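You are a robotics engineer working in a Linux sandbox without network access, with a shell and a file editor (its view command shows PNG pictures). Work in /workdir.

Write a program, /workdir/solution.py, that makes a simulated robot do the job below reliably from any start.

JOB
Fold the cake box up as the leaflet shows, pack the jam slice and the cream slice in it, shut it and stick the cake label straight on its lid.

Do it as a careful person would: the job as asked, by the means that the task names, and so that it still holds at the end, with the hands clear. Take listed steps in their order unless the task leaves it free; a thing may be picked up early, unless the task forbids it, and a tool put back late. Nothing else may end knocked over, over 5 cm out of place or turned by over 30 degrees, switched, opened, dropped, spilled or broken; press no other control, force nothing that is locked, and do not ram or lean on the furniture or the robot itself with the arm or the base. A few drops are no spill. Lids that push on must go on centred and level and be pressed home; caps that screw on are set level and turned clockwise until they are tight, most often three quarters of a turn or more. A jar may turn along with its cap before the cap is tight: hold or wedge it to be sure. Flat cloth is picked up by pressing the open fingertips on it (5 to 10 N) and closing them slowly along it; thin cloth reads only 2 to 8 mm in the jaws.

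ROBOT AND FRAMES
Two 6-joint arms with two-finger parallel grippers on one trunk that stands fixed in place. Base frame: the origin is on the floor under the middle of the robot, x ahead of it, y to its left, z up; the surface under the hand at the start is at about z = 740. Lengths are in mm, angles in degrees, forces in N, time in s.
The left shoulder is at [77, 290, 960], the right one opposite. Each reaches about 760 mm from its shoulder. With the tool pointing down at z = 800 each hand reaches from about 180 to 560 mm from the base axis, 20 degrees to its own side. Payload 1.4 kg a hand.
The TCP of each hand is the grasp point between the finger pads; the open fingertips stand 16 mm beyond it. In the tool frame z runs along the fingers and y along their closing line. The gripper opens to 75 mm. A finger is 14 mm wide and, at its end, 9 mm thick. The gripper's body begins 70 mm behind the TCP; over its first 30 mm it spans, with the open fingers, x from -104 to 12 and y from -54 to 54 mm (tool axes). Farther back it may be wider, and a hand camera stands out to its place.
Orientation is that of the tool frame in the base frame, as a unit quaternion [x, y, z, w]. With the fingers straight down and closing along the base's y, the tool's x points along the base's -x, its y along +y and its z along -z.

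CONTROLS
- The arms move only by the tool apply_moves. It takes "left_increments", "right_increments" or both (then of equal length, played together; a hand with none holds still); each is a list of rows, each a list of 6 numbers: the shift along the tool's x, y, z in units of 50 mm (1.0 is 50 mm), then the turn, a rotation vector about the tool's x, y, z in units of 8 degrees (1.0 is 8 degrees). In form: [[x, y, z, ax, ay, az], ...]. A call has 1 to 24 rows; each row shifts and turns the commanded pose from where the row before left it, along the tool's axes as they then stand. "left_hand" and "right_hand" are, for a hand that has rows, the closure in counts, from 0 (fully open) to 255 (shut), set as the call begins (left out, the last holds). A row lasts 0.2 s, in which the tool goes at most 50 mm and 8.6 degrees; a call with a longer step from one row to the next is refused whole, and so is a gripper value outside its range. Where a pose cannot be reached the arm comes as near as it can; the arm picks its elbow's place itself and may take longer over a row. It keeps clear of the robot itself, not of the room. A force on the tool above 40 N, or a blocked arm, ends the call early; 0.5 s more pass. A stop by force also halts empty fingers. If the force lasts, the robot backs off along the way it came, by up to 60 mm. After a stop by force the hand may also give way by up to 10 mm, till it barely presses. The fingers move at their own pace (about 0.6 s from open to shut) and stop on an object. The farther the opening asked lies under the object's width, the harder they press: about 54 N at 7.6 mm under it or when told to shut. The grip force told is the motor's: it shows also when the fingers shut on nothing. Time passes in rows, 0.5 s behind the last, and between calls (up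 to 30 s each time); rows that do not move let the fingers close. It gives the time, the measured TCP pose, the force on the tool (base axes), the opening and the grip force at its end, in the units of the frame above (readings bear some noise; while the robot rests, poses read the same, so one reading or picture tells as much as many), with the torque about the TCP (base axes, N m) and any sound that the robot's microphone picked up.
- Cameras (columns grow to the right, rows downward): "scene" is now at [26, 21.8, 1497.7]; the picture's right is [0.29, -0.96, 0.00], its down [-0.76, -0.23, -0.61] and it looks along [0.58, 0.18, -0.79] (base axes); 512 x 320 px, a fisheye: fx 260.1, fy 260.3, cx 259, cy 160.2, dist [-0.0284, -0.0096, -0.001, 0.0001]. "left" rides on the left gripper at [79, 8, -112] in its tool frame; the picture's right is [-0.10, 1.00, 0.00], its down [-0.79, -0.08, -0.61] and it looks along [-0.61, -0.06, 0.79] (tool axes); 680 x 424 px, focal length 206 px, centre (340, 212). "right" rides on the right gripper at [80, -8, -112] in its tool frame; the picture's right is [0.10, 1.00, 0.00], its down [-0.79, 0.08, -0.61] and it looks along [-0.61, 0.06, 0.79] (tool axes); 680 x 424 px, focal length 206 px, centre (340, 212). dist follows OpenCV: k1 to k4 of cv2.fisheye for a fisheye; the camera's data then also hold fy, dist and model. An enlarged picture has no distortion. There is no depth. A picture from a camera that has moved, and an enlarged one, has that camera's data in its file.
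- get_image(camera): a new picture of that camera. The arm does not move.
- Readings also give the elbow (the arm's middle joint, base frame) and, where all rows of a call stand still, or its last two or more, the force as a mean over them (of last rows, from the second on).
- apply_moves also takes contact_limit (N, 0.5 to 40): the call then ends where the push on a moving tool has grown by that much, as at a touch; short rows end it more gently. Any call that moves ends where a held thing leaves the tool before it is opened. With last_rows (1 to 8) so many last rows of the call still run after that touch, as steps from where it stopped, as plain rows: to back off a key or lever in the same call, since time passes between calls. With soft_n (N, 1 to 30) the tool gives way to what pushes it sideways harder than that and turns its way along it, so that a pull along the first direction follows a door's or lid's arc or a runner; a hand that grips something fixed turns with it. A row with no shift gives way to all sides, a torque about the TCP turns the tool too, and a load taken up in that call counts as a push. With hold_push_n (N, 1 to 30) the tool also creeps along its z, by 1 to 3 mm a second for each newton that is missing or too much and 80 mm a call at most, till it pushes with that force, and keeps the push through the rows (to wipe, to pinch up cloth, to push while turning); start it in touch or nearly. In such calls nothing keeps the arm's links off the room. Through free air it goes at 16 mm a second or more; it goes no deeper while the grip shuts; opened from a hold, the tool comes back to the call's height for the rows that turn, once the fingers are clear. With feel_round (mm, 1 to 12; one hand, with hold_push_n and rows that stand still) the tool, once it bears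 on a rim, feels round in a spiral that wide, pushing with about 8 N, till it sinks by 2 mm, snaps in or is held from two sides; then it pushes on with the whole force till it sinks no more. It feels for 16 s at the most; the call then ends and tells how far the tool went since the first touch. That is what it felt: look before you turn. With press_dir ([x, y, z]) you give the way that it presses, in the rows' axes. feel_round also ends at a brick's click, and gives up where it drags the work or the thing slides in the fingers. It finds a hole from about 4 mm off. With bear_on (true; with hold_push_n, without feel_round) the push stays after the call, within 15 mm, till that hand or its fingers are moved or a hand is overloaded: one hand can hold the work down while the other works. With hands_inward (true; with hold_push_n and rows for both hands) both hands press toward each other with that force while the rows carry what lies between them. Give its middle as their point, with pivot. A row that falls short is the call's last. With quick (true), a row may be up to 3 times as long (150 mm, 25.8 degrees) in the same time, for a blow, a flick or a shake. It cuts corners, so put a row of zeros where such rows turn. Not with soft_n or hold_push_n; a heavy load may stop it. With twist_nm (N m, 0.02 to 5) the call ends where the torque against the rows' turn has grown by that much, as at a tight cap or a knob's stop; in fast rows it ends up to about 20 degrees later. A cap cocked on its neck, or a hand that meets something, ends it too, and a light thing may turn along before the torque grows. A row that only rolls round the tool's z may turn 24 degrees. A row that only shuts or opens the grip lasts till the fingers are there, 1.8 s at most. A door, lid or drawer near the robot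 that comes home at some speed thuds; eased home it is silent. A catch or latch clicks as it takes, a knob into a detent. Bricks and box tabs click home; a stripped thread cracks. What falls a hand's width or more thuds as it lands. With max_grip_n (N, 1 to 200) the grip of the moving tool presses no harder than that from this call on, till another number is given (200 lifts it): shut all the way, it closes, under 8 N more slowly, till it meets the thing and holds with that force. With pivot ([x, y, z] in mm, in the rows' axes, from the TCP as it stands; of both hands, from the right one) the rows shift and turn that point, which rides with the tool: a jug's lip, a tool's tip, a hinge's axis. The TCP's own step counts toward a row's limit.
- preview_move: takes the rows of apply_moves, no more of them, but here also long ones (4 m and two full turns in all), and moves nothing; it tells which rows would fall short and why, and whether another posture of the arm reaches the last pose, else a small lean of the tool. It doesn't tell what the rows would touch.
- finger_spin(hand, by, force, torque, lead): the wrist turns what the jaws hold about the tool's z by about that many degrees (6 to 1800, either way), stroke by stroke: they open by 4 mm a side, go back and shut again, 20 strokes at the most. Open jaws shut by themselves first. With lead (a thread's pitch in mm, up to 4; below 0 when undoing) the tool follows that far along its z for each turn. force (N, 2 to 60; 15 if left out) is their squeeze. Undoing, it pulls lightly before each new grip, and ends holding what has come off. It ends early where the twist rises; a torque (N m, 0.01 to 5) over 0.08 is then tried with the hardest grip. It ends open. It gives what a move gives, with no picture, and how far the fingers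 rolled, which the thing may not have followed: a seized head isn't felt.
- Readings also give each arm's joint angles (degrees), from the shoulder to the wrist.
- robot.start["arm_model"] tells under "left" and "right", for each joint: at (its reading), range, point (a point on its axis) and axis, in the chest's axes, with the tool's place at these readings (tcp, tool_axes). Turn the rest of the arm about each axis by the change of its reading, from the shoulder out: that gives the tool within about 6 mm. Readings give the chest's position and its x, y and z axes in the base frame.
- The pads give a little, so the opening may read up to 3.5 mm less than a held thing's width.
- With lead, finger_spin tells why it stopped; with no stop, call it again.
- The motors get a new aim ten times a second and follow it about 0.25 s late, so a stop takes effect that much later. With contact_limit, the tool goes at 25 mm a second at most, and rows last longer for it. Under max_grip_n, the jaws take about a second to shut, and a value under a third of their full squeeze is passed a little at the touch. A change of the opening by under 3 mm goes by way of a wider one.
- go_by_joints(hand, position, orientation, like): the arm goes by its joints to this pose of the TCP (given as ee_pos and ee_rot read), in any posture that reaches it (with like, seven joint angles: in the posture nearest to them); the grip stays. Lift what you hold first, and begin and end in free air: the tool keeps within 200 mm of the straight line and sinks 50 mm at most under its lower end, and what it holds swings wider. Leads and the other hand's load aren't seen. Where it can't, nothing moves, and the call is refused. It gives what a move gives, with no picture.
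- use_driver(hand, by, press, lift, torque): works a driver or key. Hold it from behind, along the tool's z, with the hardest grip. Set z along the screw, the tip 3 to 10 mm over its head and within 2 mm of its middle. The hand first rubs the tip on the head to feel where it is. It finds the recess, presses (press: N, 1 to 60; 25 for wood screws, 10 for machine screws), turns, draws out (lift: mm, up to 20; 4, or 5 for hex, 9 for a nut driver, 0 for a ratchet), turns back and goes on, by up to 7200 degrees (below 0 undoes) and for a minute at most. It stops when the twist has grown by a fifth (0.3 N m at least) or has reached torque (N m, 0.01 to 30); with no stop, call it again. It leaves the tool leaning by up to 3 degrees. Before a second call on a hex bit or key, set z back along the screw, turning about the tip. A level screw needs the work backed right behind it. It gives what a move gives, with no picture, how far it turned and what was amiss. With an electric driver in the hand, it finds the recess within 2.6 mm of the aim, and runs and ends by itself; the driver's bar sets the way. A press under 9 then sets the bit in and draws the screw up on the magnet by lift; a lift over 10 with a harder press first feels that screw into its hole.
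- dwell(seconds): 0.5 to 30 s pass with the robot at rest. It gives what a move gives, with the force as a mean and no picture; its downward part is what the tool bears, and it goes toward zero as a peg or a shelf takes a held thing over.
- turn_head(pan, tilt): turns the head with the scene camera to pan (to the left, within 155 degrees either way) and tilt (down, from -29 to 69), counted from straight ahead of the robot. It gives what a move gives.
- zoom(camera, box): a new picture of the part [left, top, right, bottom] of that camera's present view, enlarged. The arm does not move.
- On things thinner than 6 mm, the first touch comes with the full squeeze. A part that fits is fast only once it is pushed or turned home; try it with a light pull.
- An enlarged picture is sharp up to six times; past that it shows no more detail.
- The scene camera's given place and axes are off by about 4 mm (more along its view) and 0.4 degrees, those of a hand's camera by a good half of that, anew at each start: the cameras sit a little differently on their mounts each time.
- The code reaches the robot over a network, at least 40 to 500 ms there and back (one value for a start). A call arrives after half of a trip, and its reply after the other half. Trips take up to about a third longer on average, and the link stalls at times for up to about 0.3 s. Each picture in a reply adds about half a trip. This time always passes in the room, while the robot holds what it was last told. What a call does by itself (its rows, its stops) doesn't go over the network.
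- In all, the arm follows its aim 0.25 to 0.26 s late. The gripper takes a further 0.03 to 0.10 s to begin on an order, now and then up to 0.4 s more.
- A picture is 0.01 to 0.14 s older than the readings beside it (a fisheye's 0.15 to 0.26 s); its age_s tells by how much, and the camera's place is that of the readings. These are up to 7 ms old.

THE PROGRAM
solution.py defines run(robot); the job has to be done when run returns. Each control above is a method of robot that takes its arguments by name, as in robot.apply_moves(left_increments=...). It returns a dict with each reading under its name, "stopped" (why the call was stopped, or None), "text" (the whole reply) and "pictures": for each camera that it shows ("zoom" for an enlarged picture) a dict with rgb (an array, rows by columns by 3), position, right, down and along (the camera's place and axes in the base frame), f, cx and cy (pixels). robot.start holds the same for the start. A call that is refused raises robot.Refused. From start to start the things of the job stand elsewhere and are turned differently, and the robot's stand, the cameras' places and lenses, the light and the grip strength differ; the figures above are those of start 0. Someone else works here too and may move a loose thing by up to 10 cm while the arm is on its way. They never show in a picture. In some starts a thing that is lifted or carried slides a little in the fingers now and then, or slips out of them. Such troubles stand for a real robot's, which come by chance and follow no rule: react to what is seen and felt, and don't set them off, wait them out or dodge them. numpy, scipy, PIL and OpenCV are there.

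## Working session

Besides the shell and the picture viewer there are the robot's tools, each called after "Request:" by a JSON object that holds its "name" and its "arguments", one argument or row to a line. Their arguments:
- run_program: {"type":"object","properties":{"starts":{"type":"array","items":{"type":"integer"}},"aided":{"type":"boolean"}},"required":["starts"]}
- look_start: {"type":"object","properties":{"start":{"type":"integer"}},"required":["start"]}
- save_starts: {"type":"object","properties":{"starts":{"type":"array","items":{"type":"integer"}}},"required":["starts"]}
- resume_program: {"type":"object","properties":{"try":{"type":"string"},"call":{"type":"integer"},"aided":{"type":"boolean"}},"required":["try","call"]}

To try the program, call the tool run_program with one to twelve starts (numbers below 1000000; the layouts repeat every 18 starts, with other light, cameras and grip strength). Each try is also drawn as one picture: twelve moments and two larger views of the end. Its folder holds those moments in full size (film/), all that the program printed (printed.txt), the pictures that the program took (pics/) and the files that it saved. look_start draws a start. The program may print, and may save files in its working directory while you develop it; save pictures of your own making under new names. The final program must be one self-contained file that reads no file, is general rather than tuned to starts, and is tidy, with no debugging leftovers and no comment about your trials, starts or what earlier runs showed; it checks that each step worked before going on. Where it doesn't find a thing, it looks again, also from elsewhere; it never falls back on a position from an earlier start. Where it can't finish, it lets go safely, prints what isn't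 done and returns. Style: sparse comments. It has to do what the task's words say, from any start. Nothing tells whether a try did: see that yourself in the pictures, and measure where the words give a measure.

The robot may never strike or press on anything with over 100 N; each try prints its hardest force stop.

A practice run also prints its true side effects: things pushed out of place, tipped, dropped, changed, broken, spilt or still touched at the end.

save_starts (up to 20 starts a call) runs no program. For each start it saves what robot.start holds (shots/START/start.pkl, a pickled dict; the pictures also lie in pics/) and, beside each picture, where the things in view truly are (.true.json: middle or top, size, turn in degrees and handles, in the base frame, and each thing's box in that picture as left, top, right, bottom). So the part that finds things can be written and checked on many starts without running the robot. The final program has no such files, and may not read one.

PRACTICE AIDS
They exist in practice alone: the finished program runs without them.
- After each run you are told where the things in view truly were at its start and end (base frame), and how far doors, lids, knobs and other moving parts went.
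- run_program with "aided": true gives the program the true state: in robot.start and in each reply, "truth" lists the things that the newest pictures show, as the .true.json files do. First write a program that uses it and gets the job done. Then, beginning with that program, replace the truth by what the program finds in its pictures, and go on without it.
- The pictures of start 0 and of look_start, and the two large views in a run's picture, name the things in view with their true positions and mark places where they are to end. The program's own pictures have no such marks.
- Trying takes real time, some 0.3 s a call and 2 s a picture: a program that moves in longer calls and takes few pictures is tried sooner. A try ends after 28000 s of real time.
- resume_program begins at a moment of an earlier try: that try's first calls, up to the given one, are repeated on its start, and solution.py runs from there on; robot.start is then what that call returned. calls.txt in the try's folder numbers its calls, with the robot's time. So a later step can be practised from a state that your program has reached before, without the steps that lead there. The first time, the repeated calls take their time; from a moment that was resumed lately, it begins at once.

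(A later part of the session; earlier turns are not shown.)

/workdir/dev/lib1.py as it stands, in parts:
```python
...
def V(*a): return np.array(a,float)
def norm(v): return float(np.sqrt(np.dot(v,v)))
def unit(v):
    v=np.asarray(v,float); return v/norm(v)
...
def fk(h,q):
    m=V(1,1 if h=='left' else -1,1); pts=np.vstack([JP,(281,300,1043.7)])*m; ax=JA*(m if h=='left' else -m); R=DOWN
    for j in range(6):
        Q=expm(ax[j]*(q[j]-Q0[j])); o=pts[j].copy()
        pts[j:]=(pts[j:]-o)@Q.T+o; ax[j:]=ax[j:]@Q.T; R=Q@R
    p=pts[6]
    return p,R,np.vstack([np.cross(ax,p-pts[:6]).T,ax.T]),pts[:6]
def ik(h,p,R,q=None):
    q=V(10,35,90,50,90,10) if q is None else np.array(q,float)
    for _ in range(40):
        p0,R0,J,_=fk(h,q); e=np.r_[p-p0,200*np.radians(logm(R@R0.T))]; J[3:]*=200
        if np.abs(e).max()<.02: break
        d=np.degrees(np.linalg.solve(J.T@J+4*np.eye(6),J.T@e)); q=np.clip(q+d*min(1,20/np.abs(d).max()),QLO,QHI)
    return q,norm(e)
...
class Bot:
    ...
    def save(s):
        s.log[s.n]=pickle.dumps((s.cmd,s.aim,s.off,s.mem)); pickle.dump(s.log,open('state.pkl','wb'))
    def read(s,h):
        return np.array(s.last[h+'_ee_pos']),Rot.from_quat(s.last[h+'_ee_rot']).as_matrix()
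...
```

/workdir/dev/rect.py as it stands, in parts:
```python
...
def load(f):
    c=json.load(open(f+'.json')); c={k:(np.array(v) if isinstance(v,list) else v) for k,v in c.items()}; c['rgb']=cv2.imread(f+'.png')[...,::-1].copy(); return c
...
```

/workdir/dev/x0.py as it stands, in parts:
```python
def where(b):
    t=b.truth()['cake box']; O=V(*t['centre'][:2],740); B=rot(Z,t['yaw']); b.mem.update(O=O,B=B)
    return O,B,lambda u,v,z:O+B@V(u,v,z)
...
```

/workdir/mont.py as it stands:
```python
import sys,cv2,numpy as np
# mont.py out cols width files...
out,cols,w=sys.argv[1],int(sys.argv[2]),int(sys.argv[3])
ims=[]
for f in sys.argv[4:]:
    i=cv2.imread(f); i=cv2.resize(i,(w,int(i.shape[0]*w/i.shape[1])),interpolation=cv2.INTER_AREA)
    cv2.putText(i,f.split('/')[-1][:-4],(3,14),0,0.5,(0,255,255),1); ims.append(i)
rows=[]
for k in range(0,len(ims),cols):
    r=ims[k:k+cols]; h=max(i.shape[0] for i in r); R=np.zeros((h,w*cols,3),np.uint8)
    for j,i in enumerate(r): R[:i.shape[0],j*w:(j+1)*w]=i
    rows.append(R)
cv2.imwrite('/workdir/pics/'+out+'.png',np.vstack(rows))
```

```bash
cd /workdir && ls && ls dev runs | head -120
```

```text
__pycache__
dev
mk.sh
mont.py
pics
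res.sh
runs
shots
solution.py
start0
v.sh
dev:
cal1.py
cal2.py
e1.py
e10.py
e11.py
e12.py
e13.py
e14.py
e15.py
e16.py
e17.py
e2.py
e3.py
e4.py
e5.py
e6.py
e7.py
e8.py
e9.py
geo.py
hs.py
kin.py
kp.py
kp2.py
lay.py
lib0.py
lib1.py
rect.py
sup.py
vis0.py
x0.py

runs:
002_start1
003_start4
004_start8
005_start3
006_start3
007_start2
008_start2
009_start2
010_start8
011_start8
012_start8
013_start3
014_start3
015_start3
016_start3
017_start3
018_start3
019_start3
020_start3
021_start3
022_start3
023_start3
024_start3
025_start3
026_start3
027_start3
028_start3
```

```bash
cd /workdir && cat dev/lib1.py && cat dev/x0.py && cat mk.sh res.sh v.sh
```

```text
import numpy as np, cv2, time, pickle
from scipy.spatial.transform import Rotation as Rot
np.set_printoptions(precision=1, suppress=True, linewidth=200)
RESUME=None
HANDS=('left','right')
def V(*a): return np.array(a,float)
def norm(v): return float(np.sqrt(np.dot(v,v)))
def unit(v):
    v=np.asarray(v,float); return v/norm(v)
def cross(a,b): return np.array([a[1]*b[2]-a[2]*b[1],a[2]*b[0]-a[0]*b[2],a[0]*b[1]-a[1]*b[0]])
def expm(w): return cv2.Rodrigues(np.radians(np.asarray(w,float)))[0]
def logm(R): return np.degrees(Rot.from_matrix(R).as_rotvec())
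def rot(axis,deg): return expm(unit(axis)*deg)
def sind(a): return np.sin(np.radians(a))
def cosd(a): return np.cos(np.radians(a))
X,Y,Z=np.eye(3)
DOWN=np.diag([-1.,1,-1])
def frame(z,x):
    z=unit(z); x=unit(np.asarray(x,float)-z*np.dot(x,z)); return np.column_stack([x,cross(z,x),z])
def tip(p,R,off=(0,0,16),F=None): return (np.asarray(p,float)-R@V(*off),R,F,off)
JP=V([60,300,919],[80,300,960],[80,300,1224],[325,300,1284],[364.5,300,1210],[325,300,1174.7])
JA=V([0,0,-1],[0,1,0],[0,1,0],[0,1,0],[1,0,0],[0,0,1])
Q0=V(0,0,90,90,90,0); QLO=V(-148,-88,2,-88,2,-118); QHI=V(173,118,175,88,178,118)
KP=V(80,80,80,10,10,10)
def fk(h,q):
    m=V(1,1 if h=='left' else -1,1); pts=np.vstack([JP,(281,300,1043.7)])*m; ax=JA*(m if h=='left' else -m); R=DOWN
    for j in range(6):
        Q=expm(ax[j]*(q[j]-Q0[j])); o=pts[j].copy()
        pts[j:]=(pts[j:]-o)@Q.T+o; ax[j:]=ax[j:]@Q.T; R=Q@R
    p=pts[6]
    return p,R,np.vstack([np.cross(ax,p-pts[:6]).T,ax.T]),pts[:6]
def ik(h,p,R,q=None):
    q=V(10,35,90,50,90,10) if q is None else np.array(q,float)
    for _ in range(40):
        p0,R0,J,_=fk(h,q); e=np.r_[p-p0,200*np.radians(logm(R@R0.T))]; J[3:]*=200
        if np.abs(e).max()<.02: break
        d=np.degrees(np.linalg.solve(J.T@J+4*np.eye(6),J.T@e)); q=np.clip(q+d*min(1,20/np.abs(d).max()),QLO,QHI)
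    return q,norm(e)
def joints(r,h): return np.delete(V(*r[h+'_joint angles']),2)
def proj(c,P):
    d=np.asarray(P,float)-c['position']; x,y,z=d@c['right'],d@c['down'],d@c['along']
    if c.get('model')=='fisheye':
        r=np.hypot(x,y)+1e-9; t=np.arctan2(r,z); k=c['dist']; td=t*(1+k[0]*t**2+k[1]*t**4+k[2]*t**6+k[3]*t**8)
        return np.stack([c['cx']+c['f']*td*x/r,c['cy']+c['fy']*td*y/r],-1)
    return np.stack([c['cx']+c['f']*x/z,c['cy']+c['f']*y/z],-1)
STD=('clock','left_','right_','chest','head pan','left joints','right joints')
class Bot:
    def __init__(s,robot):
        s.r=robot; s.last=s.reply=robot.start; s.n=0; s.log={}; s.mem={}; s.hist=[]
        s.off={h:np.zeros(6) for h in HANDS}
        s.cmd={h:s.read(h) for h in HANDS}; s.aim=dict(s.cmd)
        if RESUME:
            s.n,s.log=RESUME[0],pickle.loads(bytes.fromhex(RESUME[1])); s.cmd,s.aim,s.off,s.mem=pickle.loads(s.log[s.n])
    def call(s,name,**kw):
        r=getattr(s.r,name)(**kw); s.n+=1
        if 'left_ee_pos' in r: s.last=r
        s.reply=r
        ex=[l for l in r['text'].split('\n') if not l.startswith(STD) and l!='taken' and 'times; it has' not in l]
        if 'commanded pose is now the measured' in r['text'] or 'out of reach' in r['text']:
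            for h in s.cmd:
                if h+'_increments' in kw: s.cmd[h]=s.read(h)
        ex=[l[:260] for l in ex if not l.startswith('stops so far')]
        if ex: print(f'  [{s.n}]',ex)
        s.hist.append((s.n,name,kw,dict(s.cmd),{k:v for k,v in r.items() if k not in('pictures',)},{k:{a:b for a,b in v.items() if a!='rgb'} for k,v in r.get('pictures',{}).items()}))
        pickle.dump(s.hist,open('hist.pkl','wb'))
        s.save(); return r
    def save(s):
        s.log[s.n]=pickle.dumps((s.cmd,s.aim,s.off,s.mem)); pickle.dump(s.log,open('state.pkl','wb'))
    def read(s,h):
        return np.array(s.last[h+'_ee_pos']),Rot.from_quat(s.last[h+'_ee_rot']).as_matrix()
    def q(s,h): return joints(s.last,h)
    def shift(s,h,sign,p,R,F=None,off=(0,0,16)):
        q,_=ik(h,p,R,s.q(h)); a,A,J,_=fk(h,q); dq=sign*s.off[h]
        if F is not None: dq=dq+np.degrees(J.T@np.r_[F,cross(R@V(*off),F)]/1000/KP)
        b,B=fk(h,q+dq)[:2]
        return p+b-a,B@A.T@R
    def pose(s,h): return s.shift(h,1,*s.read(h))
    def at(s,h,off=(0,0,16)):
        p,R=s.pose(h); return p+R@V(*off)
    def path(s,left=None,right=None,step=35,turn=7,hold=0,raw=False,**kw):
        T={h:t for h,t in(('left',left),('right',right)) if t is not None}
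        if not raw:
            for h,t in T.items(): s.aim[h]=t[-1]
            T={h:[s.shift(h,-1,*w) for w in t] for h,t in T.items()}
        rows={h:[] for h in T}; poses={h:[] for h in T}; cur=dict(s.cmd)
        for k in range(max(len(t) for t in T.values())):
            n=1; tg={h:t[min(k,len(t)-1)] for h,t in T.items()}
            for h,(p,R) in tg.items():
                p0,R0=cur[h]
                n=max(n,int(np.ceil(norm(p-p0)/step)),int(np.ceil(norm(logm(R0.T@R))/turn)))
            for h,(p,R) in tg.items():
                p0,R0=cur[h]; w=logm(R0.T@R)/n
                for i in range(n):
                    Ri=R0@expm(w*i)
                    rows[h].append([float(x) for x in(*(Ri.T@(p-p0)/n/50),*(w/8))])
                    poses[h].append((p0+(p-p0)*(i+1)/n,R0@expm(w*(i+1))))
                cur[h]=(p,R)
        for h in T: rows[h]+=[[0.]*6]*hold; poses[h]+=[cur[h]]*hold
        N=len(rows[h])
        for i in range(0,N,24):
            for h in T: s.cmd[h]=poses[h][min(i+24,N)-1]
            s.call('apply_moves',**{h+'_increments':r[i:i+24] for h,r in rows.items()},**kw)
            if s.last['stopped'] or 'out of reach' in s.last['text']: break
        return s.last
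    def move(s,left=None,right=None,**kw):
        return s.path(None if left is None else [left],None if right is None else [right],**kw)
    def still(s,hands,n=1,**kw):
        return s.call('apply_moves',**{h+'_increments':[[0.]*6]*n for h in hands},**kw)
    def grip(s,h,gap,n=1,**kw):
        return s.still([h],n,**{h+'_hand':int(round(np.clip(255*(1-gap/75),0,255)))},**kw)
    def settle(s,*hands,n=2,tol=.7):
        for _ in range(n):
            T={}
            for h in hands:
                p,R=s.pose(h); dp=s.aim[h][0]-p; w=logm(s.aim[h][1]@R.T)
                if norm(dp)>tol or norm(w)>tol: T[h]=(s.cmd[h][0]+dp,expm(w)@s.cmd[h][1])
            if not T: break
            s.move(**T,raw=True)
    def local(s,p): return s.mem['B'].T@(p-s.mem['O']) if 'O' in s.mem else p
    def show(s,tag='',hands=HANDS,off=(0,0,16)):
        for h in hands:
            p,R=s.read(h); pc,Rc=s.cmd[h]; B=s.mem.get('B',np.eye(3)); Rt=B.T@s.pose(h)[1]
            print(f'[{s.n}]',tag,h[0],s.local(s.at(h,off)),'lean',np.degrees(np.arctan2(-Rt[:2,2],-Rt[2,2])),'err',B.T@(p-pc),B.T@logm(R@Rc.T),'F',B.T@V(*s.last[h+'_force']),'q',np.round(s.q(h)).astype(int),'gap',s.last[h+'_finger_gap'],s.last[h+'_gripper_force'])
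    def pic(s,cam): return s.call('get_image',camera=cam)['pictures'][cam]
    def zoom(s,cam,c,P,half):
        u,v=proj(c,P); H,W=c['rgb'].shape[:2]
        u=np.clip(u,half,W-half); v=np.clip(v,half,H-half)
        return s.call('zoom',camera=cam,box=[int(u-half),int(v-half),int(u+half),int(v+half)])['pictures']['zoom']
    def truth(s):
        return {t['name'].replace('cake box ',''):t for t in s.reply.get('truth',[])}
    def angles(s,tag=''):
        T=s.truth(); b=T.get('cake box',{})
        print(f'[{s.n}]',tag,b.get('centre'),b.get('yaw'),b.get('tilt'),{''.join(w[0] for w in n.split()):int(t['now']) for n,t in sorted(T.items()) if 'now' in t})
def where(b):
    t=b.truth()['cake box']; O=V(*t['centre'][:2],740); B=rot(Z,t['yaw']); b.mem.update(O=O,B=B)
    return O,B,lambda u,v,z:O+B@V(u,v,z)
def begin(robot):
    b=Bot(robot); b.off={'right':V(.6,-.26,.63,-1.18,.66,-4.12),'left':V(-.04,.63,-.64,1.76,.43,.26)}
    b.call('turn_head',pan=0,tilt=62)
    b.move(left=(V(250,330,960),DOWN),right=(V(250,-330,960),DOWN)); b.c=b.pic('scene')
    return b
def crack(b,h,name,E,out,cam,N,F,rolls,span=66,tilt=1.6,turn=7,beta=0):
    """E edge point, out outward direction (box coords)"""
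    O,B,W=where(b); out=B@V(*out,0); ax=cross(out,Z); R0=rot(out,beta)@frame(-Z,B@V(*cam,0)); s=np.sign(R0[:,1]@out)
    R=rot(ax,-tilt)@R0; P=W(*E,0)+out*(75-span-37.5)
    print('---',name,N,F,turn,beta)
    b.move(**{h:tip(P+Z*40,R)},**{h+'_hand':0}); b.move(**{h:tip(P+Z*5,R)}); b.settle(h)
    b.path(**{h:[tip(P,R,F=-Z*3),tip(P,R,F=-Z*N)]},step=10,hold=1); b.show('press',[h])
    b.grip(h,0,5,max_grip_n=F); b.show('grip',[h]); g=b.last[h+'_finger_gap']; I=(0,-s*g/2,16); A=b.at(h,I); a0=0
    for a1 in rolls:
        b.path(**{h:[tip(A,rot(ax,a)@R,I,-Z*N) for a in np.linspace(a0,a1,int(np.ceil((a1-a0)/turn))+1)[1:]]},step=49,turn=8.5); a0=a1
        print('   roll',a1,'gap',b.last[h+'_finger_gap'],b.last[h+'_gripper_force'],'angle',b.truth().get(name,{}).get('now'))
        if b.last[h+'_finger_gap']<g-15: break
    R2=rot(ax,a0)@R; I=(0,-s*37.5,16); A=b.at(h,(0,-s*b.last[h+'_finger_gap']/2,16))
    b.move(**{h:tip(A,R2,I),h+'_hand':0},hold=2); b.path(**{h:[tip(A+Z*20-R2[:,2]*40,R2,I),tip(A+Z*90,R0,I)]}); print('   rest',b.truth().get(name,{}).get('now'))
#!/bin/bash
cd /workdir; cat "$@" > solution.py; python3 -m py_compile solution.py
#!/bin/bash
# res.sh rundir call files... : build solution.py for a resume
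cd /workdir; R=$1; N=$2; shift; shift
cat "$@" > solution.py
python3 - <<P
import pickle,glob
f=glob.glob('runs/$R*/**/state.pkl',recursive=True)[0]
log=pickle.load(open(f,'rb')); log={$N:log[$N]}
open('solution.py','a').write('\nRESUME=($N,%r)\n'%pickle.dumps(log).hex())
P
python3 -m py_compile solution.py
#!/bin/bash
# v.sh n cols width [head lines]: montage of last n pictures of the last run
cd /workdir; R=$(ls -d runs/*|tail -1); head -${4:-0} $R/printed.txt; python3 mont.py m $2 $3 $(ls $R/pics/*.png | tail -$1); date +%T
```

```bash
cd /workdir && cat dev/e17.py && python3 -c "
import pickle,collections,re
D=pickle.load(open('runs/028_start3/coll.pkl','rb'))
print(len(D))
C=collections.Counter(re.sub(r'[-\d.]+','N',d[-1])[:160] for d in D)
for k,v in C.most_common(): print(v,k)
"; cat dev/vis0.py
```

```text
def run(robot):
    b=Bot(robot); rng=np.random.default_rng(5); out=[]
    b.move(left=(V(300,300,950),DOWN),right=(V(300,-300,950),DOWN),left_hand=0,right_hand=0,hold=2)
    def rows(h,ps):
        p0,R0=b.cmd[h]; o=[]
        for p,R in ps:
            o.append([float(x) for x in(*(R0.T@(p-p0)/50),*(logm(R0.T@R)/8))]); p0,R0=p,R
        return o
    def ori(s):
        return rot(X,-s*rng.uniform(-8,45))@rot(Y,rng.uniform(-30,15))@rot(Z,-s*rng.uniform(-60,130))@DOWN
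    n=0; t0=time.time()
    while n<700:
        if n==450: b.still(HANDS,4,left_hand=255,right_hand=255)
        s=rng.choice([1,-1]); A,Bh=('left','right') if s>0 else ('right','left')
        Ra,Rb=ori(s),ori(-s); pa=V(rng.uniform(300,450),s*rng.uniform(10,100),rng.uniform(790,830))
        pb=pa+V(rng.uniform(-110,110),s*40,rng.uniform(-40,50)); far=V(pb[0],-s*230,pb[2])
        if max(ik(A,pa,Ra)[1],ik(Bh,far,Rb)[1],ik(Bh,pb-s*Y*90,Rb)[1])>.1: continue
        n+=1
        try: r=robot.preview_move(**{A+'_increments':rows(A,[(pa,Ra)]*2),Bh+'_increments':rows(Bh,[(far,Rb),(pb,Rb)])})
        except robot.Refused as e: print(e); continue
        out.append((A,pa,Ra,far,pb,Rb,n>450,r['text']))
        if n<4: print(r['text'])
    pickle.dump(out,open('coll.pkl','wb')); print(time.time()-t0)
700
249 left hand would fall short: row N (row N: the arm would meet the other arm; short by N mm and N degrees; another posture of the arm reaches the last pose)
233 right hand would fall short: row N (row N: the arm would meet the other arm; short by N mm and N degrees; another posture of the arm reaches the last pose)
92 every row is in reach
50 left hand would fall short: row N (row N: the arm would meet the other arm; short by N mm and N degrees; no clear posture reaches the last pose from here; it do
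39 right hand would fall short: row N (row N: the arm would meet the other arm; short by N mm and N degrees; no clear posture reaches the last pose from here; it d
10 right hand would fall short: row N (row N: the arm can't take that pose from this posture; short by N mm and N degrees; no clear posture reaches the last pose f
8 right hand would fall short: row N, N (row N: the arm would meet the robot's body; short by N mm and N degrees; no clear posture reaches the last pose from here
6 left hand would fall short: row N, N (row N: the arm would meet the robot's body; short by N mm and N degrees; no clear posture reaches the last pose from here;
3 right hand would fall short: row N (row N: joint N at its end (N is at the shoulder); short by N mm and N degrees; no clear posture reaches the last pose from h
2 left hand would fall short: row N, N (row N: the arm would meet the robot's body; short by N mm and N degrees; another posture of the arm reaches the last pose)
2 left hand would fall short: row N (row N: the arm would meet the robot's body; short by N mm and N degrees; another posture of the arm reaches the last pose)
2 left hand would fall short: row N (row N: joint N at its end (N is at the shoulder); short by N mm and N degrees; no clear posture reaches the last pose from he
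1 left hand would fall short: row N, N (row N: the arm would meet the robot's body; short by N mm and N degrees; no clear posture reaches the last pose from here)
1 right hand would fall short: row N (row N: the arm is stretched; short by N mm and N degrees; another posture of the arm reaches the last pose)
1 right hand would fall short: row N (row N: the arm would meet the robot's body; short by N mm and N degrees; no clear posture reaches the last pose from here; i
1 left hand would fall short: row N (row N: the arm can't take that pose from this posture; short by N mm and N degrees; no clear posture reaches the last pose fr

TABLE=740.0
def outline():
    arc=[(51.3+22*np.cos(a),212.1+22*np.sin(a)) for a in np.radians(np.arange(0,91,15))]
    notch=[(10.5*np.sin(a),-98+10.5*np.cos(a)) for a in np.radians(np.arange(0,91,22.5))]
    ear=[(83.5,97),(100,95.5),(125.2,81),(125.2,53),(121,48.6)]
    side=[(125,46.9),(138,46.9),(138,44.2),(193.3,41.2),(193.3,9),(195.2,8.5)]
    half=notch+[(83.5,-98)]+[(u,-v) for u,v in ear+side]+(ear+side)[::-1]+[(83.5,98),(77.5,98),(77.5,100.5),(84,101.6),(90.7,104.1),(100.7,111.6),(110.7,123.1),(121.4,138.3),(121.4,167.8),(77.5,182.6),(77.5,187.5),(73.3,187.5)]+arc
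    return np.array(half+[(-u,v) for u,v in half[::-1][:-1]])
def samples(poly,step=5):
    P=[];N=[]
    for a,b in zip(poly,np.roll(poly,-1,0)):
        L=np.linalg.norm(b-a)
        if L<5: continue
        d=(b-a)/L; n=max(1,int(L/step))
        for t in (np.arange(n)+.5)/n: P.append(a+(b-a)*t); N.append((d[1],-d[0]))
    P,N=np.array(P),np.array(N)
    return np.c_[P,np.full(len(P),1.5)],np.c_[N,np.zeros(len(N))]
OUT_P,OUT_N=samples(outline())
def campose(c): return V(*c['position']),np.column_stack([c['right'],c['down'],c['along']])
def withpose(c,p,R): return dict(c,position=p,right=R[:,0],down=R[:,1],along=R[:,2])
def sample(img,uv):
    uv=(uv-.5).astype(np.float32)
    return cv2.remap(img,uv[...,0],uv[...,1],cv2.INTER_LINEAR,borderMode=cv2.BORDER_REPLICATE)
def pink_edges(c,P,N,reach,mask=None):
    """offset (px) of the card's edge along each projected normal"""
    img=c['rgb'].astype(np.float32); H,W=img.shape[:2]
    uv=proj(c,P); t=proj(c,P+np.cross(Z,N))-uv; n=np.c_[t[:,1],-t[:,0]]; n/=np.linalg.norm(n,axis=1)[:,None]
    n*=np.sign(((proj(c,P+N)-uv)*n).sum(1))[:,None]
    s=np.arange(-reach-4,reach+4.01,.5); G=uv[:,None]+n[:,None]*s[None,:,None]
    rgb=sample(img,G); D=rgb[...,0]-rgb[...,1]; S=rgb.sum(-1)+30; C=D/S
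    g=(D[:,:-4]-D[:,4:])[:,6:-6]; ci,co=C[:,:-16],C[:,16:]
    g=g/S[:,:-16]*((ci>.06)&(ci<.2)&(co<.045))
    k=g.argmax(1); i=np.arange(len(k)); kk=np.clip(k,1,g.shape[1]-2)
    a,b,d=g[i,kk-1],g[i,kk],g[i,kk+1]
    off=s[8:-8][k]+np.clip(.25*(a-d)/np.minimum(a-2*b+d,-1e-6),-.5,.5)
    E=uv+n*off[:,None]
    ok=(g[i,k]>.02)&(E>5).all(1)&(E<(W-5,H-5)).all(1)&((P-c['position'])@c['along']>20)
    if mask is not None: ok&=sample(mask,E[None])[0]<.5
    return E,n,ok
def fit_camera(c,O,B,mask=None,reaches=(30,16,8,4,3)):
    p,R=campose(c); P=O+OUT_P@B.T; N=OUT_N@B.T
    for reach in reaches:
        E,n,ok=pink_edges(withpose(c,p,R),P,N,reach,mask)
        for it in range(6):
            f=lambda x:((proj(withpose(c,p+x[:3],Rot.from_rotvec(x[3:]/200).as_matrix()@R),P[ok])-E[ok])*n[ok]).sum(1)
            r=f(np.zeros(6)); J=np.array([(f(e*.01)-r)/.01 for e in np.eye(6)]).T
            w=1/(1+(r/(reach/6 if it>1 else reach/2))**2)
            x=-np.linalg.solve(J.T@(J*w[:,None])+.01*np.eye(6),J.T@(w*r))
            p=p+x[:3]; R=Rot.from_rotvec(x[3:]/200).as_matrix()@R
    good=np.abs(r)<1
    return p,R,good.sum(),ok.sum(),np.sqrt(np.mean(r[good]**2)),(E[ok],r,ok)
```

View /workdir/start0/pics/000_scene.png

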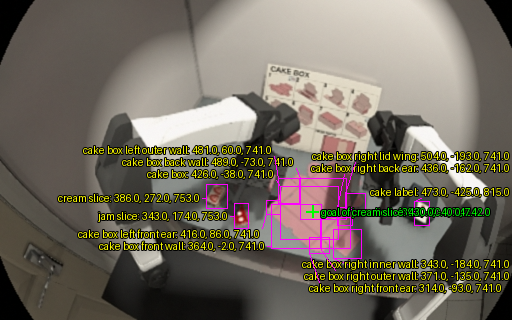

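```bash
cd /workdir && cat > dev/coll1.py <<'E'
exec(open('dev/lib1.py').read())
import re
D=pickle.load(open('runs/028_start3/coll.pkl','rb'))
S=[]
for A,pa,Ra,far,pb,Rb,closed,t in D:
    Bh='right' if A=='left' else 'left'
    m=re.search(r'row 2 \(row 2: the arm would meet the other arm; short by ([\d.]+) mm and ([\d.]+)',t)
    if m and t.count('would fall short')==1:
        p=pb+unit(far-pb)*float(m.group(1)); hit=True
    elif t.startswith('every'): p=pb; hit=False
    else: continue
    qa=ik(A,pa,Ra)[0]; qb=ik(Bh,p,Rb)[0]
    S.append((A,qa,Bh,qb,closed,hit,float(m.group(1)) if hit else 0,norm(far-pb),pa,p,Ra,Rb))
pickle.dump(S,open('dev/collS.pkl','wb'))
print(len(S),sum(s[5] for s in S))
print(sorted(round(s[6],1) for s in S if s[5])[::12])
for s in S[:15]: print(s[4:8],s[9]-s[8],s[1],s[3])
print(D[0][-1])
E
python3 dev/coll1.py
```

```text
663 571
[3.0, 12.0, 15.0, 23.0, 30.0, 35.0, 40.0, 43.0, 48.0, 50.0, 52.0, 57.0, 61.0, 65.0, 68.0, 74.0, 81.0, 84.0, 87.0, 92.0, 95.0, 99.0, 103.0, 106.0, 109.0, 114.0, 120.0, 124.0, 127.0, 130.0, 133.0, 137.0, 144.0, 148.0, 154.0, 159.0, 163.0, 168.0, 174.0, 177.0, 184.0, 187.0, 192.0, 199.0, 205.0, 218.0, 234.0, 260.0]
(False, True, 120.0, 284.3881939654451) [ 33.5  80.  -18.9] [ 34.3  20.3 127.2   5.4  66.3  48. ] [ 42.8  32.6 101.6  39.7 102.4  23.9]
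(False, True, 105.0, 285.47224416622504) [-50.3  65.   39.2] [ 37.5  50.3  70.1  61.8  69.8 -75.3] [ 30.   16.2 123.5   9.   66.5   7.1]
(False, False, 0, 280.1079715228146) [-13.9  40.  -21.7] [26.3 51.9 76.7 47.3 60.9 41.9] [29.9 52.6 90.4 24.3 51.4 87.5]
(False, True, 116.0, 342.3000047180347) [-27.2  76.   31.9] [ 33.   19.2 124.   18.8  64.  -32.9] [ 56.3  17.2 117.6  20.6  97.8  -4.3]
(False, False, 0, 345.13086291857167) [-76.4  40.   24.2] [23.9 57.6 56.6 66.1 76.  10.9] [ 52.2  41.1  82.   31.2  74.3 -62.3]
(False, True, 41.0, 280.0827810199779) [28.9 -1.  44.1] [ 35.7  27.1 119.7  -0.   69.1   0.9] [32.8 56.6 55.3 70.2 68.4 30.1]
(False, True, 203.0, 285.1532737044174) [-67.1 163.   -9.2] [43.5 42.9 89.  38.5 91.3 -1.3] [ 26.4  34.  111.3  43.7  88.2  33.5]
(False, True, 49.0, 284.4069023577655) [22.2  9.  39.7] [ 30.2  31.3 120.5  14.1  64.8  92. ] [ 49.3  32.4  95.3  40.8 111.2  65.3]
(False, True, 117.0, 310.7470608976753) [-59.3  77.   38.4] [ 39.   36.   93.1  34.9  88.4 -28.9] [27.1 36.  92.6 47.5 54.6 13.2]
(False, True, 99.0, 327.69669937624565) [ 73.3 -59.  -38.2] [ 37.1  27.6 111.7  31.3  73.5  -3.6] [ 36.4  40.4 101.6  26.5  87.6  87.6]
(False, True, 121.0, 302.33144935475724) [ 37.9  81.  -22.8] [ 37.8  36.8  94.2  35.3  77.8 -38.9] [28.9 45.4 86.1 34.5 75.1 -1.9]
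(False, True, 28.0, 281.5009154443514) [ 79.5 -12.  -25.3] [ 40.2  20.6 134.5  -4.7  54.9 -73.3] [40.8 47.1 86.2 34.2 90.9 51.6]
(False, True, 52.0, 304.6913134073507) [ 92.9 -12.  -21.9] [ 40.9  24.4 118.4  13.1 103.7  62.7] [33.4 53.2 73.6 30.7 71.5 -5.4]
(False, True, 196.0, 356.86350418478924) [ 62. 156. -11.] [ 33.2  25.5 115.   38.8  62.5 -78.8] [ 41.4  35.  102.3  37.6  88.  -73.5]
(False, True, 143.0, 282.2597505390698) [ 92.1 103.  -28. ] [ 42.9  28.1 117.3   7.2 100.7  50.3] [ 32.9  40.7 102.6  11.4 101.2 -11.5]
left hand would fall short: row 2 (row 2: the arm would meet the other arm; short by 120.0 mm and 0.0 degrees; another posture of the arm reaches the last pose)
```

```bash
cd /workdir && cat > dev/coll2.py <<'E'
exec(open('dev/lib1.py').read())
from scipy.optimize import least_squares
S=pickle.load(open('dev/collS.pkl','rb'))
def frames(h,q):
    p,R,J,pts=fk(h,q); return p,R,pts
def prep(idx):
    F=[frames(s[idx],s[idx+1]) for s in S]
    return np.array([f[0] for f in F]),np.array([f[1] for f in F]),np.array([f[2] for f in F])
A=prep(0); B=prep(2); closed=np.array([s[4] for s in S]); hit=np.array([s[5] for s in S])
def segd(p1,q1,p2,q2):
    d1=q1-p1; d2=q2-p2; r=p1-p2; dot=lambda a,b:(a*b).sum(-1)
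    a=dot(d1,d1)+1e-6; e=dot(d2,d2)+1e-6; f=dot(d2,r); c=dot(d1,r); b=dot(d1,d2)
    s=np.clip((b*f-c*e)/(a*e-b*b+1e-6),0,1); t=np.clip((b*s+f)/e,0,1); s=np.clip((b*t-c)/a,0,1); t=np.clip((b*s+f)/e,0,1)
    return np.linalg.norm(p1+d1*s[...,None]-p2-d2*t[...,None],axis=-1)
def caps(F,x):
    p,R,pts=F; n=len(p); L=[]
    T=lambda v:p+np.einsum('nij,nj->ni',R,np.broadcast_to(v,(n,3)))
    m=V(1,-1,1)
    k=0
    for i in range(NS):   # symmetric pairs of free capsules in the tool frame
        a,b,r=x[k:k+3],x[k+3:k+6],x[k+6]; k+=7
        L.append((T(a),T(b),r)); L.append((T(a*m),T(b*m),r))
    # fingers
    a,b,r=x[k:k+3],x[k+3:k+6],x[k+6]; k+=7
    g=np.where(closed,0,37.5)[:,None]*Y
    L.append((T(a+g),T(b+g),r)); L.append((T((a+g)*m),T((b+g)*m),r))
    ax=unit3(pts[:,4]-p-R[:,:,2]*((pts[:,4]-p)*R[:,:,2]).sum(1)[:,None])
    c=p-R[:,:,2]*166.3
    L.append((c+ax*x[k]+R[:,:,2]*x[k+1],c+ax*x[k+2]+R[:,:,2]*x[k+3],x[k+4])); k+=5
    L.append((pts[:,3],c+ax*x[k],x[k+1])); k+=2
    L.append((pts[:,2],pts[:,3],x[k]))
    return np.stack([l[0] for l in L],1),np.stack([l[1] for l in L],1),np.array([l[2] for l in L])
unit3=lambda v:v/np.linalg.norm(v,axis=-1,keepdims=True)
def dist(x,full=False):
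    a0,a1,ra=caps(A,x); b0,b1,rb=caps(B,x)
    d=segd(a0[:,:,None],a1[:,:,None],b0[:,None],b1[:,None])-ra[:,None]-rb[None]
    d=d.reshape(len(d),-1)
    return (d.min(1),d.argmin(1),len(ra)) if full else d.min(1)
NS=3
rng=np.random.default_rng(0); best=None
x0=np.r_[0,30,-90,-80,30,-90,35, 0,0,-100,0,0,-170,45, -60,0,-110,60,0,-110,30, 0,5,0,-50,5,-70,15, -20,0,30,0,40, 30,40,40].astype(float)
def res(x):
    d=dist(x); return np.r_[np.where(hit,d,np.minimum(d,0)),.02*(x-x0)]
for it in range(6):
    xs=(x0 if best is None else best.x)+rng.normal(0,8*(it>0),len(x0))
    r=least_squares(res,xs,loss='soft_l1',f_scale=2,max_nfev=40)
    if best is None or r.cost<best.cost: best=r
    d=dist(r.x); print(it,r.cost,np.percentile(d[hit],[1,5,25,50,75,95,99]),d[~hit].min(),flush=True)
x=best.x; print(x[:28].reshape(-1,7)); print(x[28:])
d,k,n=dist(x,True); import collections
print(collections.Counter(tuple(sorted(divmod(int(i),n))) for i in k[hit]).most_common())
np.save('dev/collx.npy',x)
E
time python3 dev/coll2.py
```

```text
0 1532.5367117695464 [-7.1 -3.1 -1.6 -0.2  1.6  6.3 10.2] -4.0015771667853635
1 838.318549684563 [-2.  -1.7 -1.  -0.2  1.2  4.6  8. ] -1.781058713501983
2 743.1746368707666 [-1.9 -1.6 -0.9 -0.1  1.1  4.4  7.7] -1.6263809513107144
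3 549.778573334225 [-1.6 -1.4 -0.8 -0.1  0.8  3.3  6.6] -1.6047117653007281
4 672.1029656726678 [-1.6 -1.3 -0.9 -0.2  0.9  4.4  6.8] -1.646517048274328
5 654.8185811640531 [-1.6 -1.3 -0.8 -0.1  0.8  4.4  7.2] -1.5226544981976735
[[  95.4   60.8  -27.9 -177.8   43.8 -199.7    0.6]
 [-115.8 -189.8    8.9   73.7   58.9 -169.7    1. ]
 [-168.5  -12.4 -138.4  197.6  -55.   -51.1    0.6]
 [  71.4   54.4   69.4 -207.9  -16.9 -147.4    0.8]]
[-105.2   41.9  264.    57.2    0.6   92.6    0.9   -0.4]
[((2, 7), 22), ((6, 7), 19), ((3, 7), 18), ((2, 5), 18), ((3, 6), 18), ((4, 7), 17), ((5, 7), 17), ((5, 6), 17), ((2, 8), 17), ((3, 4), 16), ((6, 8), 16), ((4, 6), 15), ((3, 3), 15), ((1, 8), 15), ((2, 2), 14), ((2, 3), 14), ((1, 3), 14), ((1, 4), 14), ((7, 8), 13), ((3, 8), 13), ((0, 8), 12), ((0, 3), 12), ((4, 8), 12), ((0, 5), 11), ((0, 4), 11), ((2, 6), 11), ((0, 7), 11), ((5, 8), 11), ((8, 8), 11), ((1, 6), 10), ((0, 6), 10), ((2, 4), 10), ((0, 2), 10), ((4, 5), 9), ((1, 2), 9), ((6, 6), 9), ((4, 4), 9), ((5, 5), 8), ((7, 7), 8), ((3, 5), 8), ((8, 9), 7), ((0, 1), 7), ((1, 5), 7), ((7, 9), 6), ((1, 1), 5), ((1, 7), 4), ((5, 9), 4), ((6, 9), 3), ((1, 9), 1), ((4, 9), 1), ((8, 10), 1), ((2, 9), 1)]
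real	3m52.437s
user	3m31.444s
sys	0m37.712s
```

```bash
cd /workdir && python3 - <<'E'
s=open('dev/coll2.py').read()
i=s.index('NS=3')
s=s[:i]+'''NS=3
rng=np.random.default_rng(0); best=None
x0=np.r_[0,30,-90,-80,30,-90,35, 0,0,-100,0,0,-170,45, -60,0,-110,30,0,-110,30, 0,5,0,-50,5,-70,15, -20,0,30,0,40, 30,40,40].astype(float)
rad=[6,13,20,27,32,34,35]
lo=x0-50; hi=x0+50; lo[rad]=[18,25,18,6,25,25,25]
def res(x):
    d=dist(x); return np.r_[np.where(hit,d,np.minimum(d,0)),.1*(x-x0)]
for it in range(4):
    xs=np.clip((x0 if best is None else best.x)+rng.normal(0,6*(it>0),len(x0)),lo+.1,hi-.1)
    r=least_squares(res,xs,loss='soft_l1',f_scale=3,max_nfev=25,bounds=(lo,hi))
    if best is None or r.cost<best.cost: best=r
    d=dist(r.x); print(it,r.cost,np.percentile(d[hit],[1,5,25,50,75,95,99]),d[~hit].min(),flush=True)
x=best.x; print(x[:28].reshape(-1,7)); print(x[28:])
d,k,n=dist(x,True); import collections
print(collections.Counter(tuple(sorted(divmod(int(i),n))) for i in k[hit]).most_common())
np.save('dev/collx.npy',x)
'''
open('dev/coll2.py','w').write(s)
E
time OMP_NUM_THREADS=1 python3 dev/coll2.py
```

```text
0 10967.471336819977 [-21.9 -13.5  -6.3  -0.2   5.6  21.6  45.1] -28.149822624407143
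1 10289.442842074766 [-18.7 -12.   -5.7  -0.6   5.9  19.3  41. ] -30.42604359026089
2 10205.34973998468 [-18.6 -12.   -5.9  -0.3   5.2  19.6  42. ] -29.85159315119514
3 10227.124318134309 [-18.4 -12.6  -6.2  -0.6   5.   20.   41.8] -33.20960933126257
[[  13.8   -2.2 -129.2  -76.4   31.2 -121.7   18. ]
 [ -37.   -36.3 -135.7  -18.4    5.5 -161.9   25. ]
 [ -61.     4.3 -128.5   -8.6   -3.4 -122.9   18.1]
 [  50.    25.2   46.   -89.5   -9.5  -78.1    6. ]]
[ 21.  -49.   47.9 -10.5  32.1  77.4  53.1  27.1]
[((9, 9), 174), ((6, 7), 82), ((6, 6), 43), ((7, 7), 36), ((1, 9), 33), ((0, 9), 28), ((2, 9), 28), ((3, 9), 21), ((7, 9), 19), ((0, 6), 14), ((1, 7), 13), ((0, 7), 11), ((6, 9), 10), ((2, 6), 8), ((0, 1), 8), ((8, 9), 7), ((3, 7), 7), ((1, 6), 6), ((3, 6), 6), ((4, 6), 4), ((1, 3), 3), ((2, 7), 2), ((1, 1), 2), ((9, 10), 2), ((0, 3), 1), ((0, 0), 1), ((5, 7), 1), ((1, 2), 1)]
real	1m50.480s
user	1m32.600s
sys	0m17.272s
```

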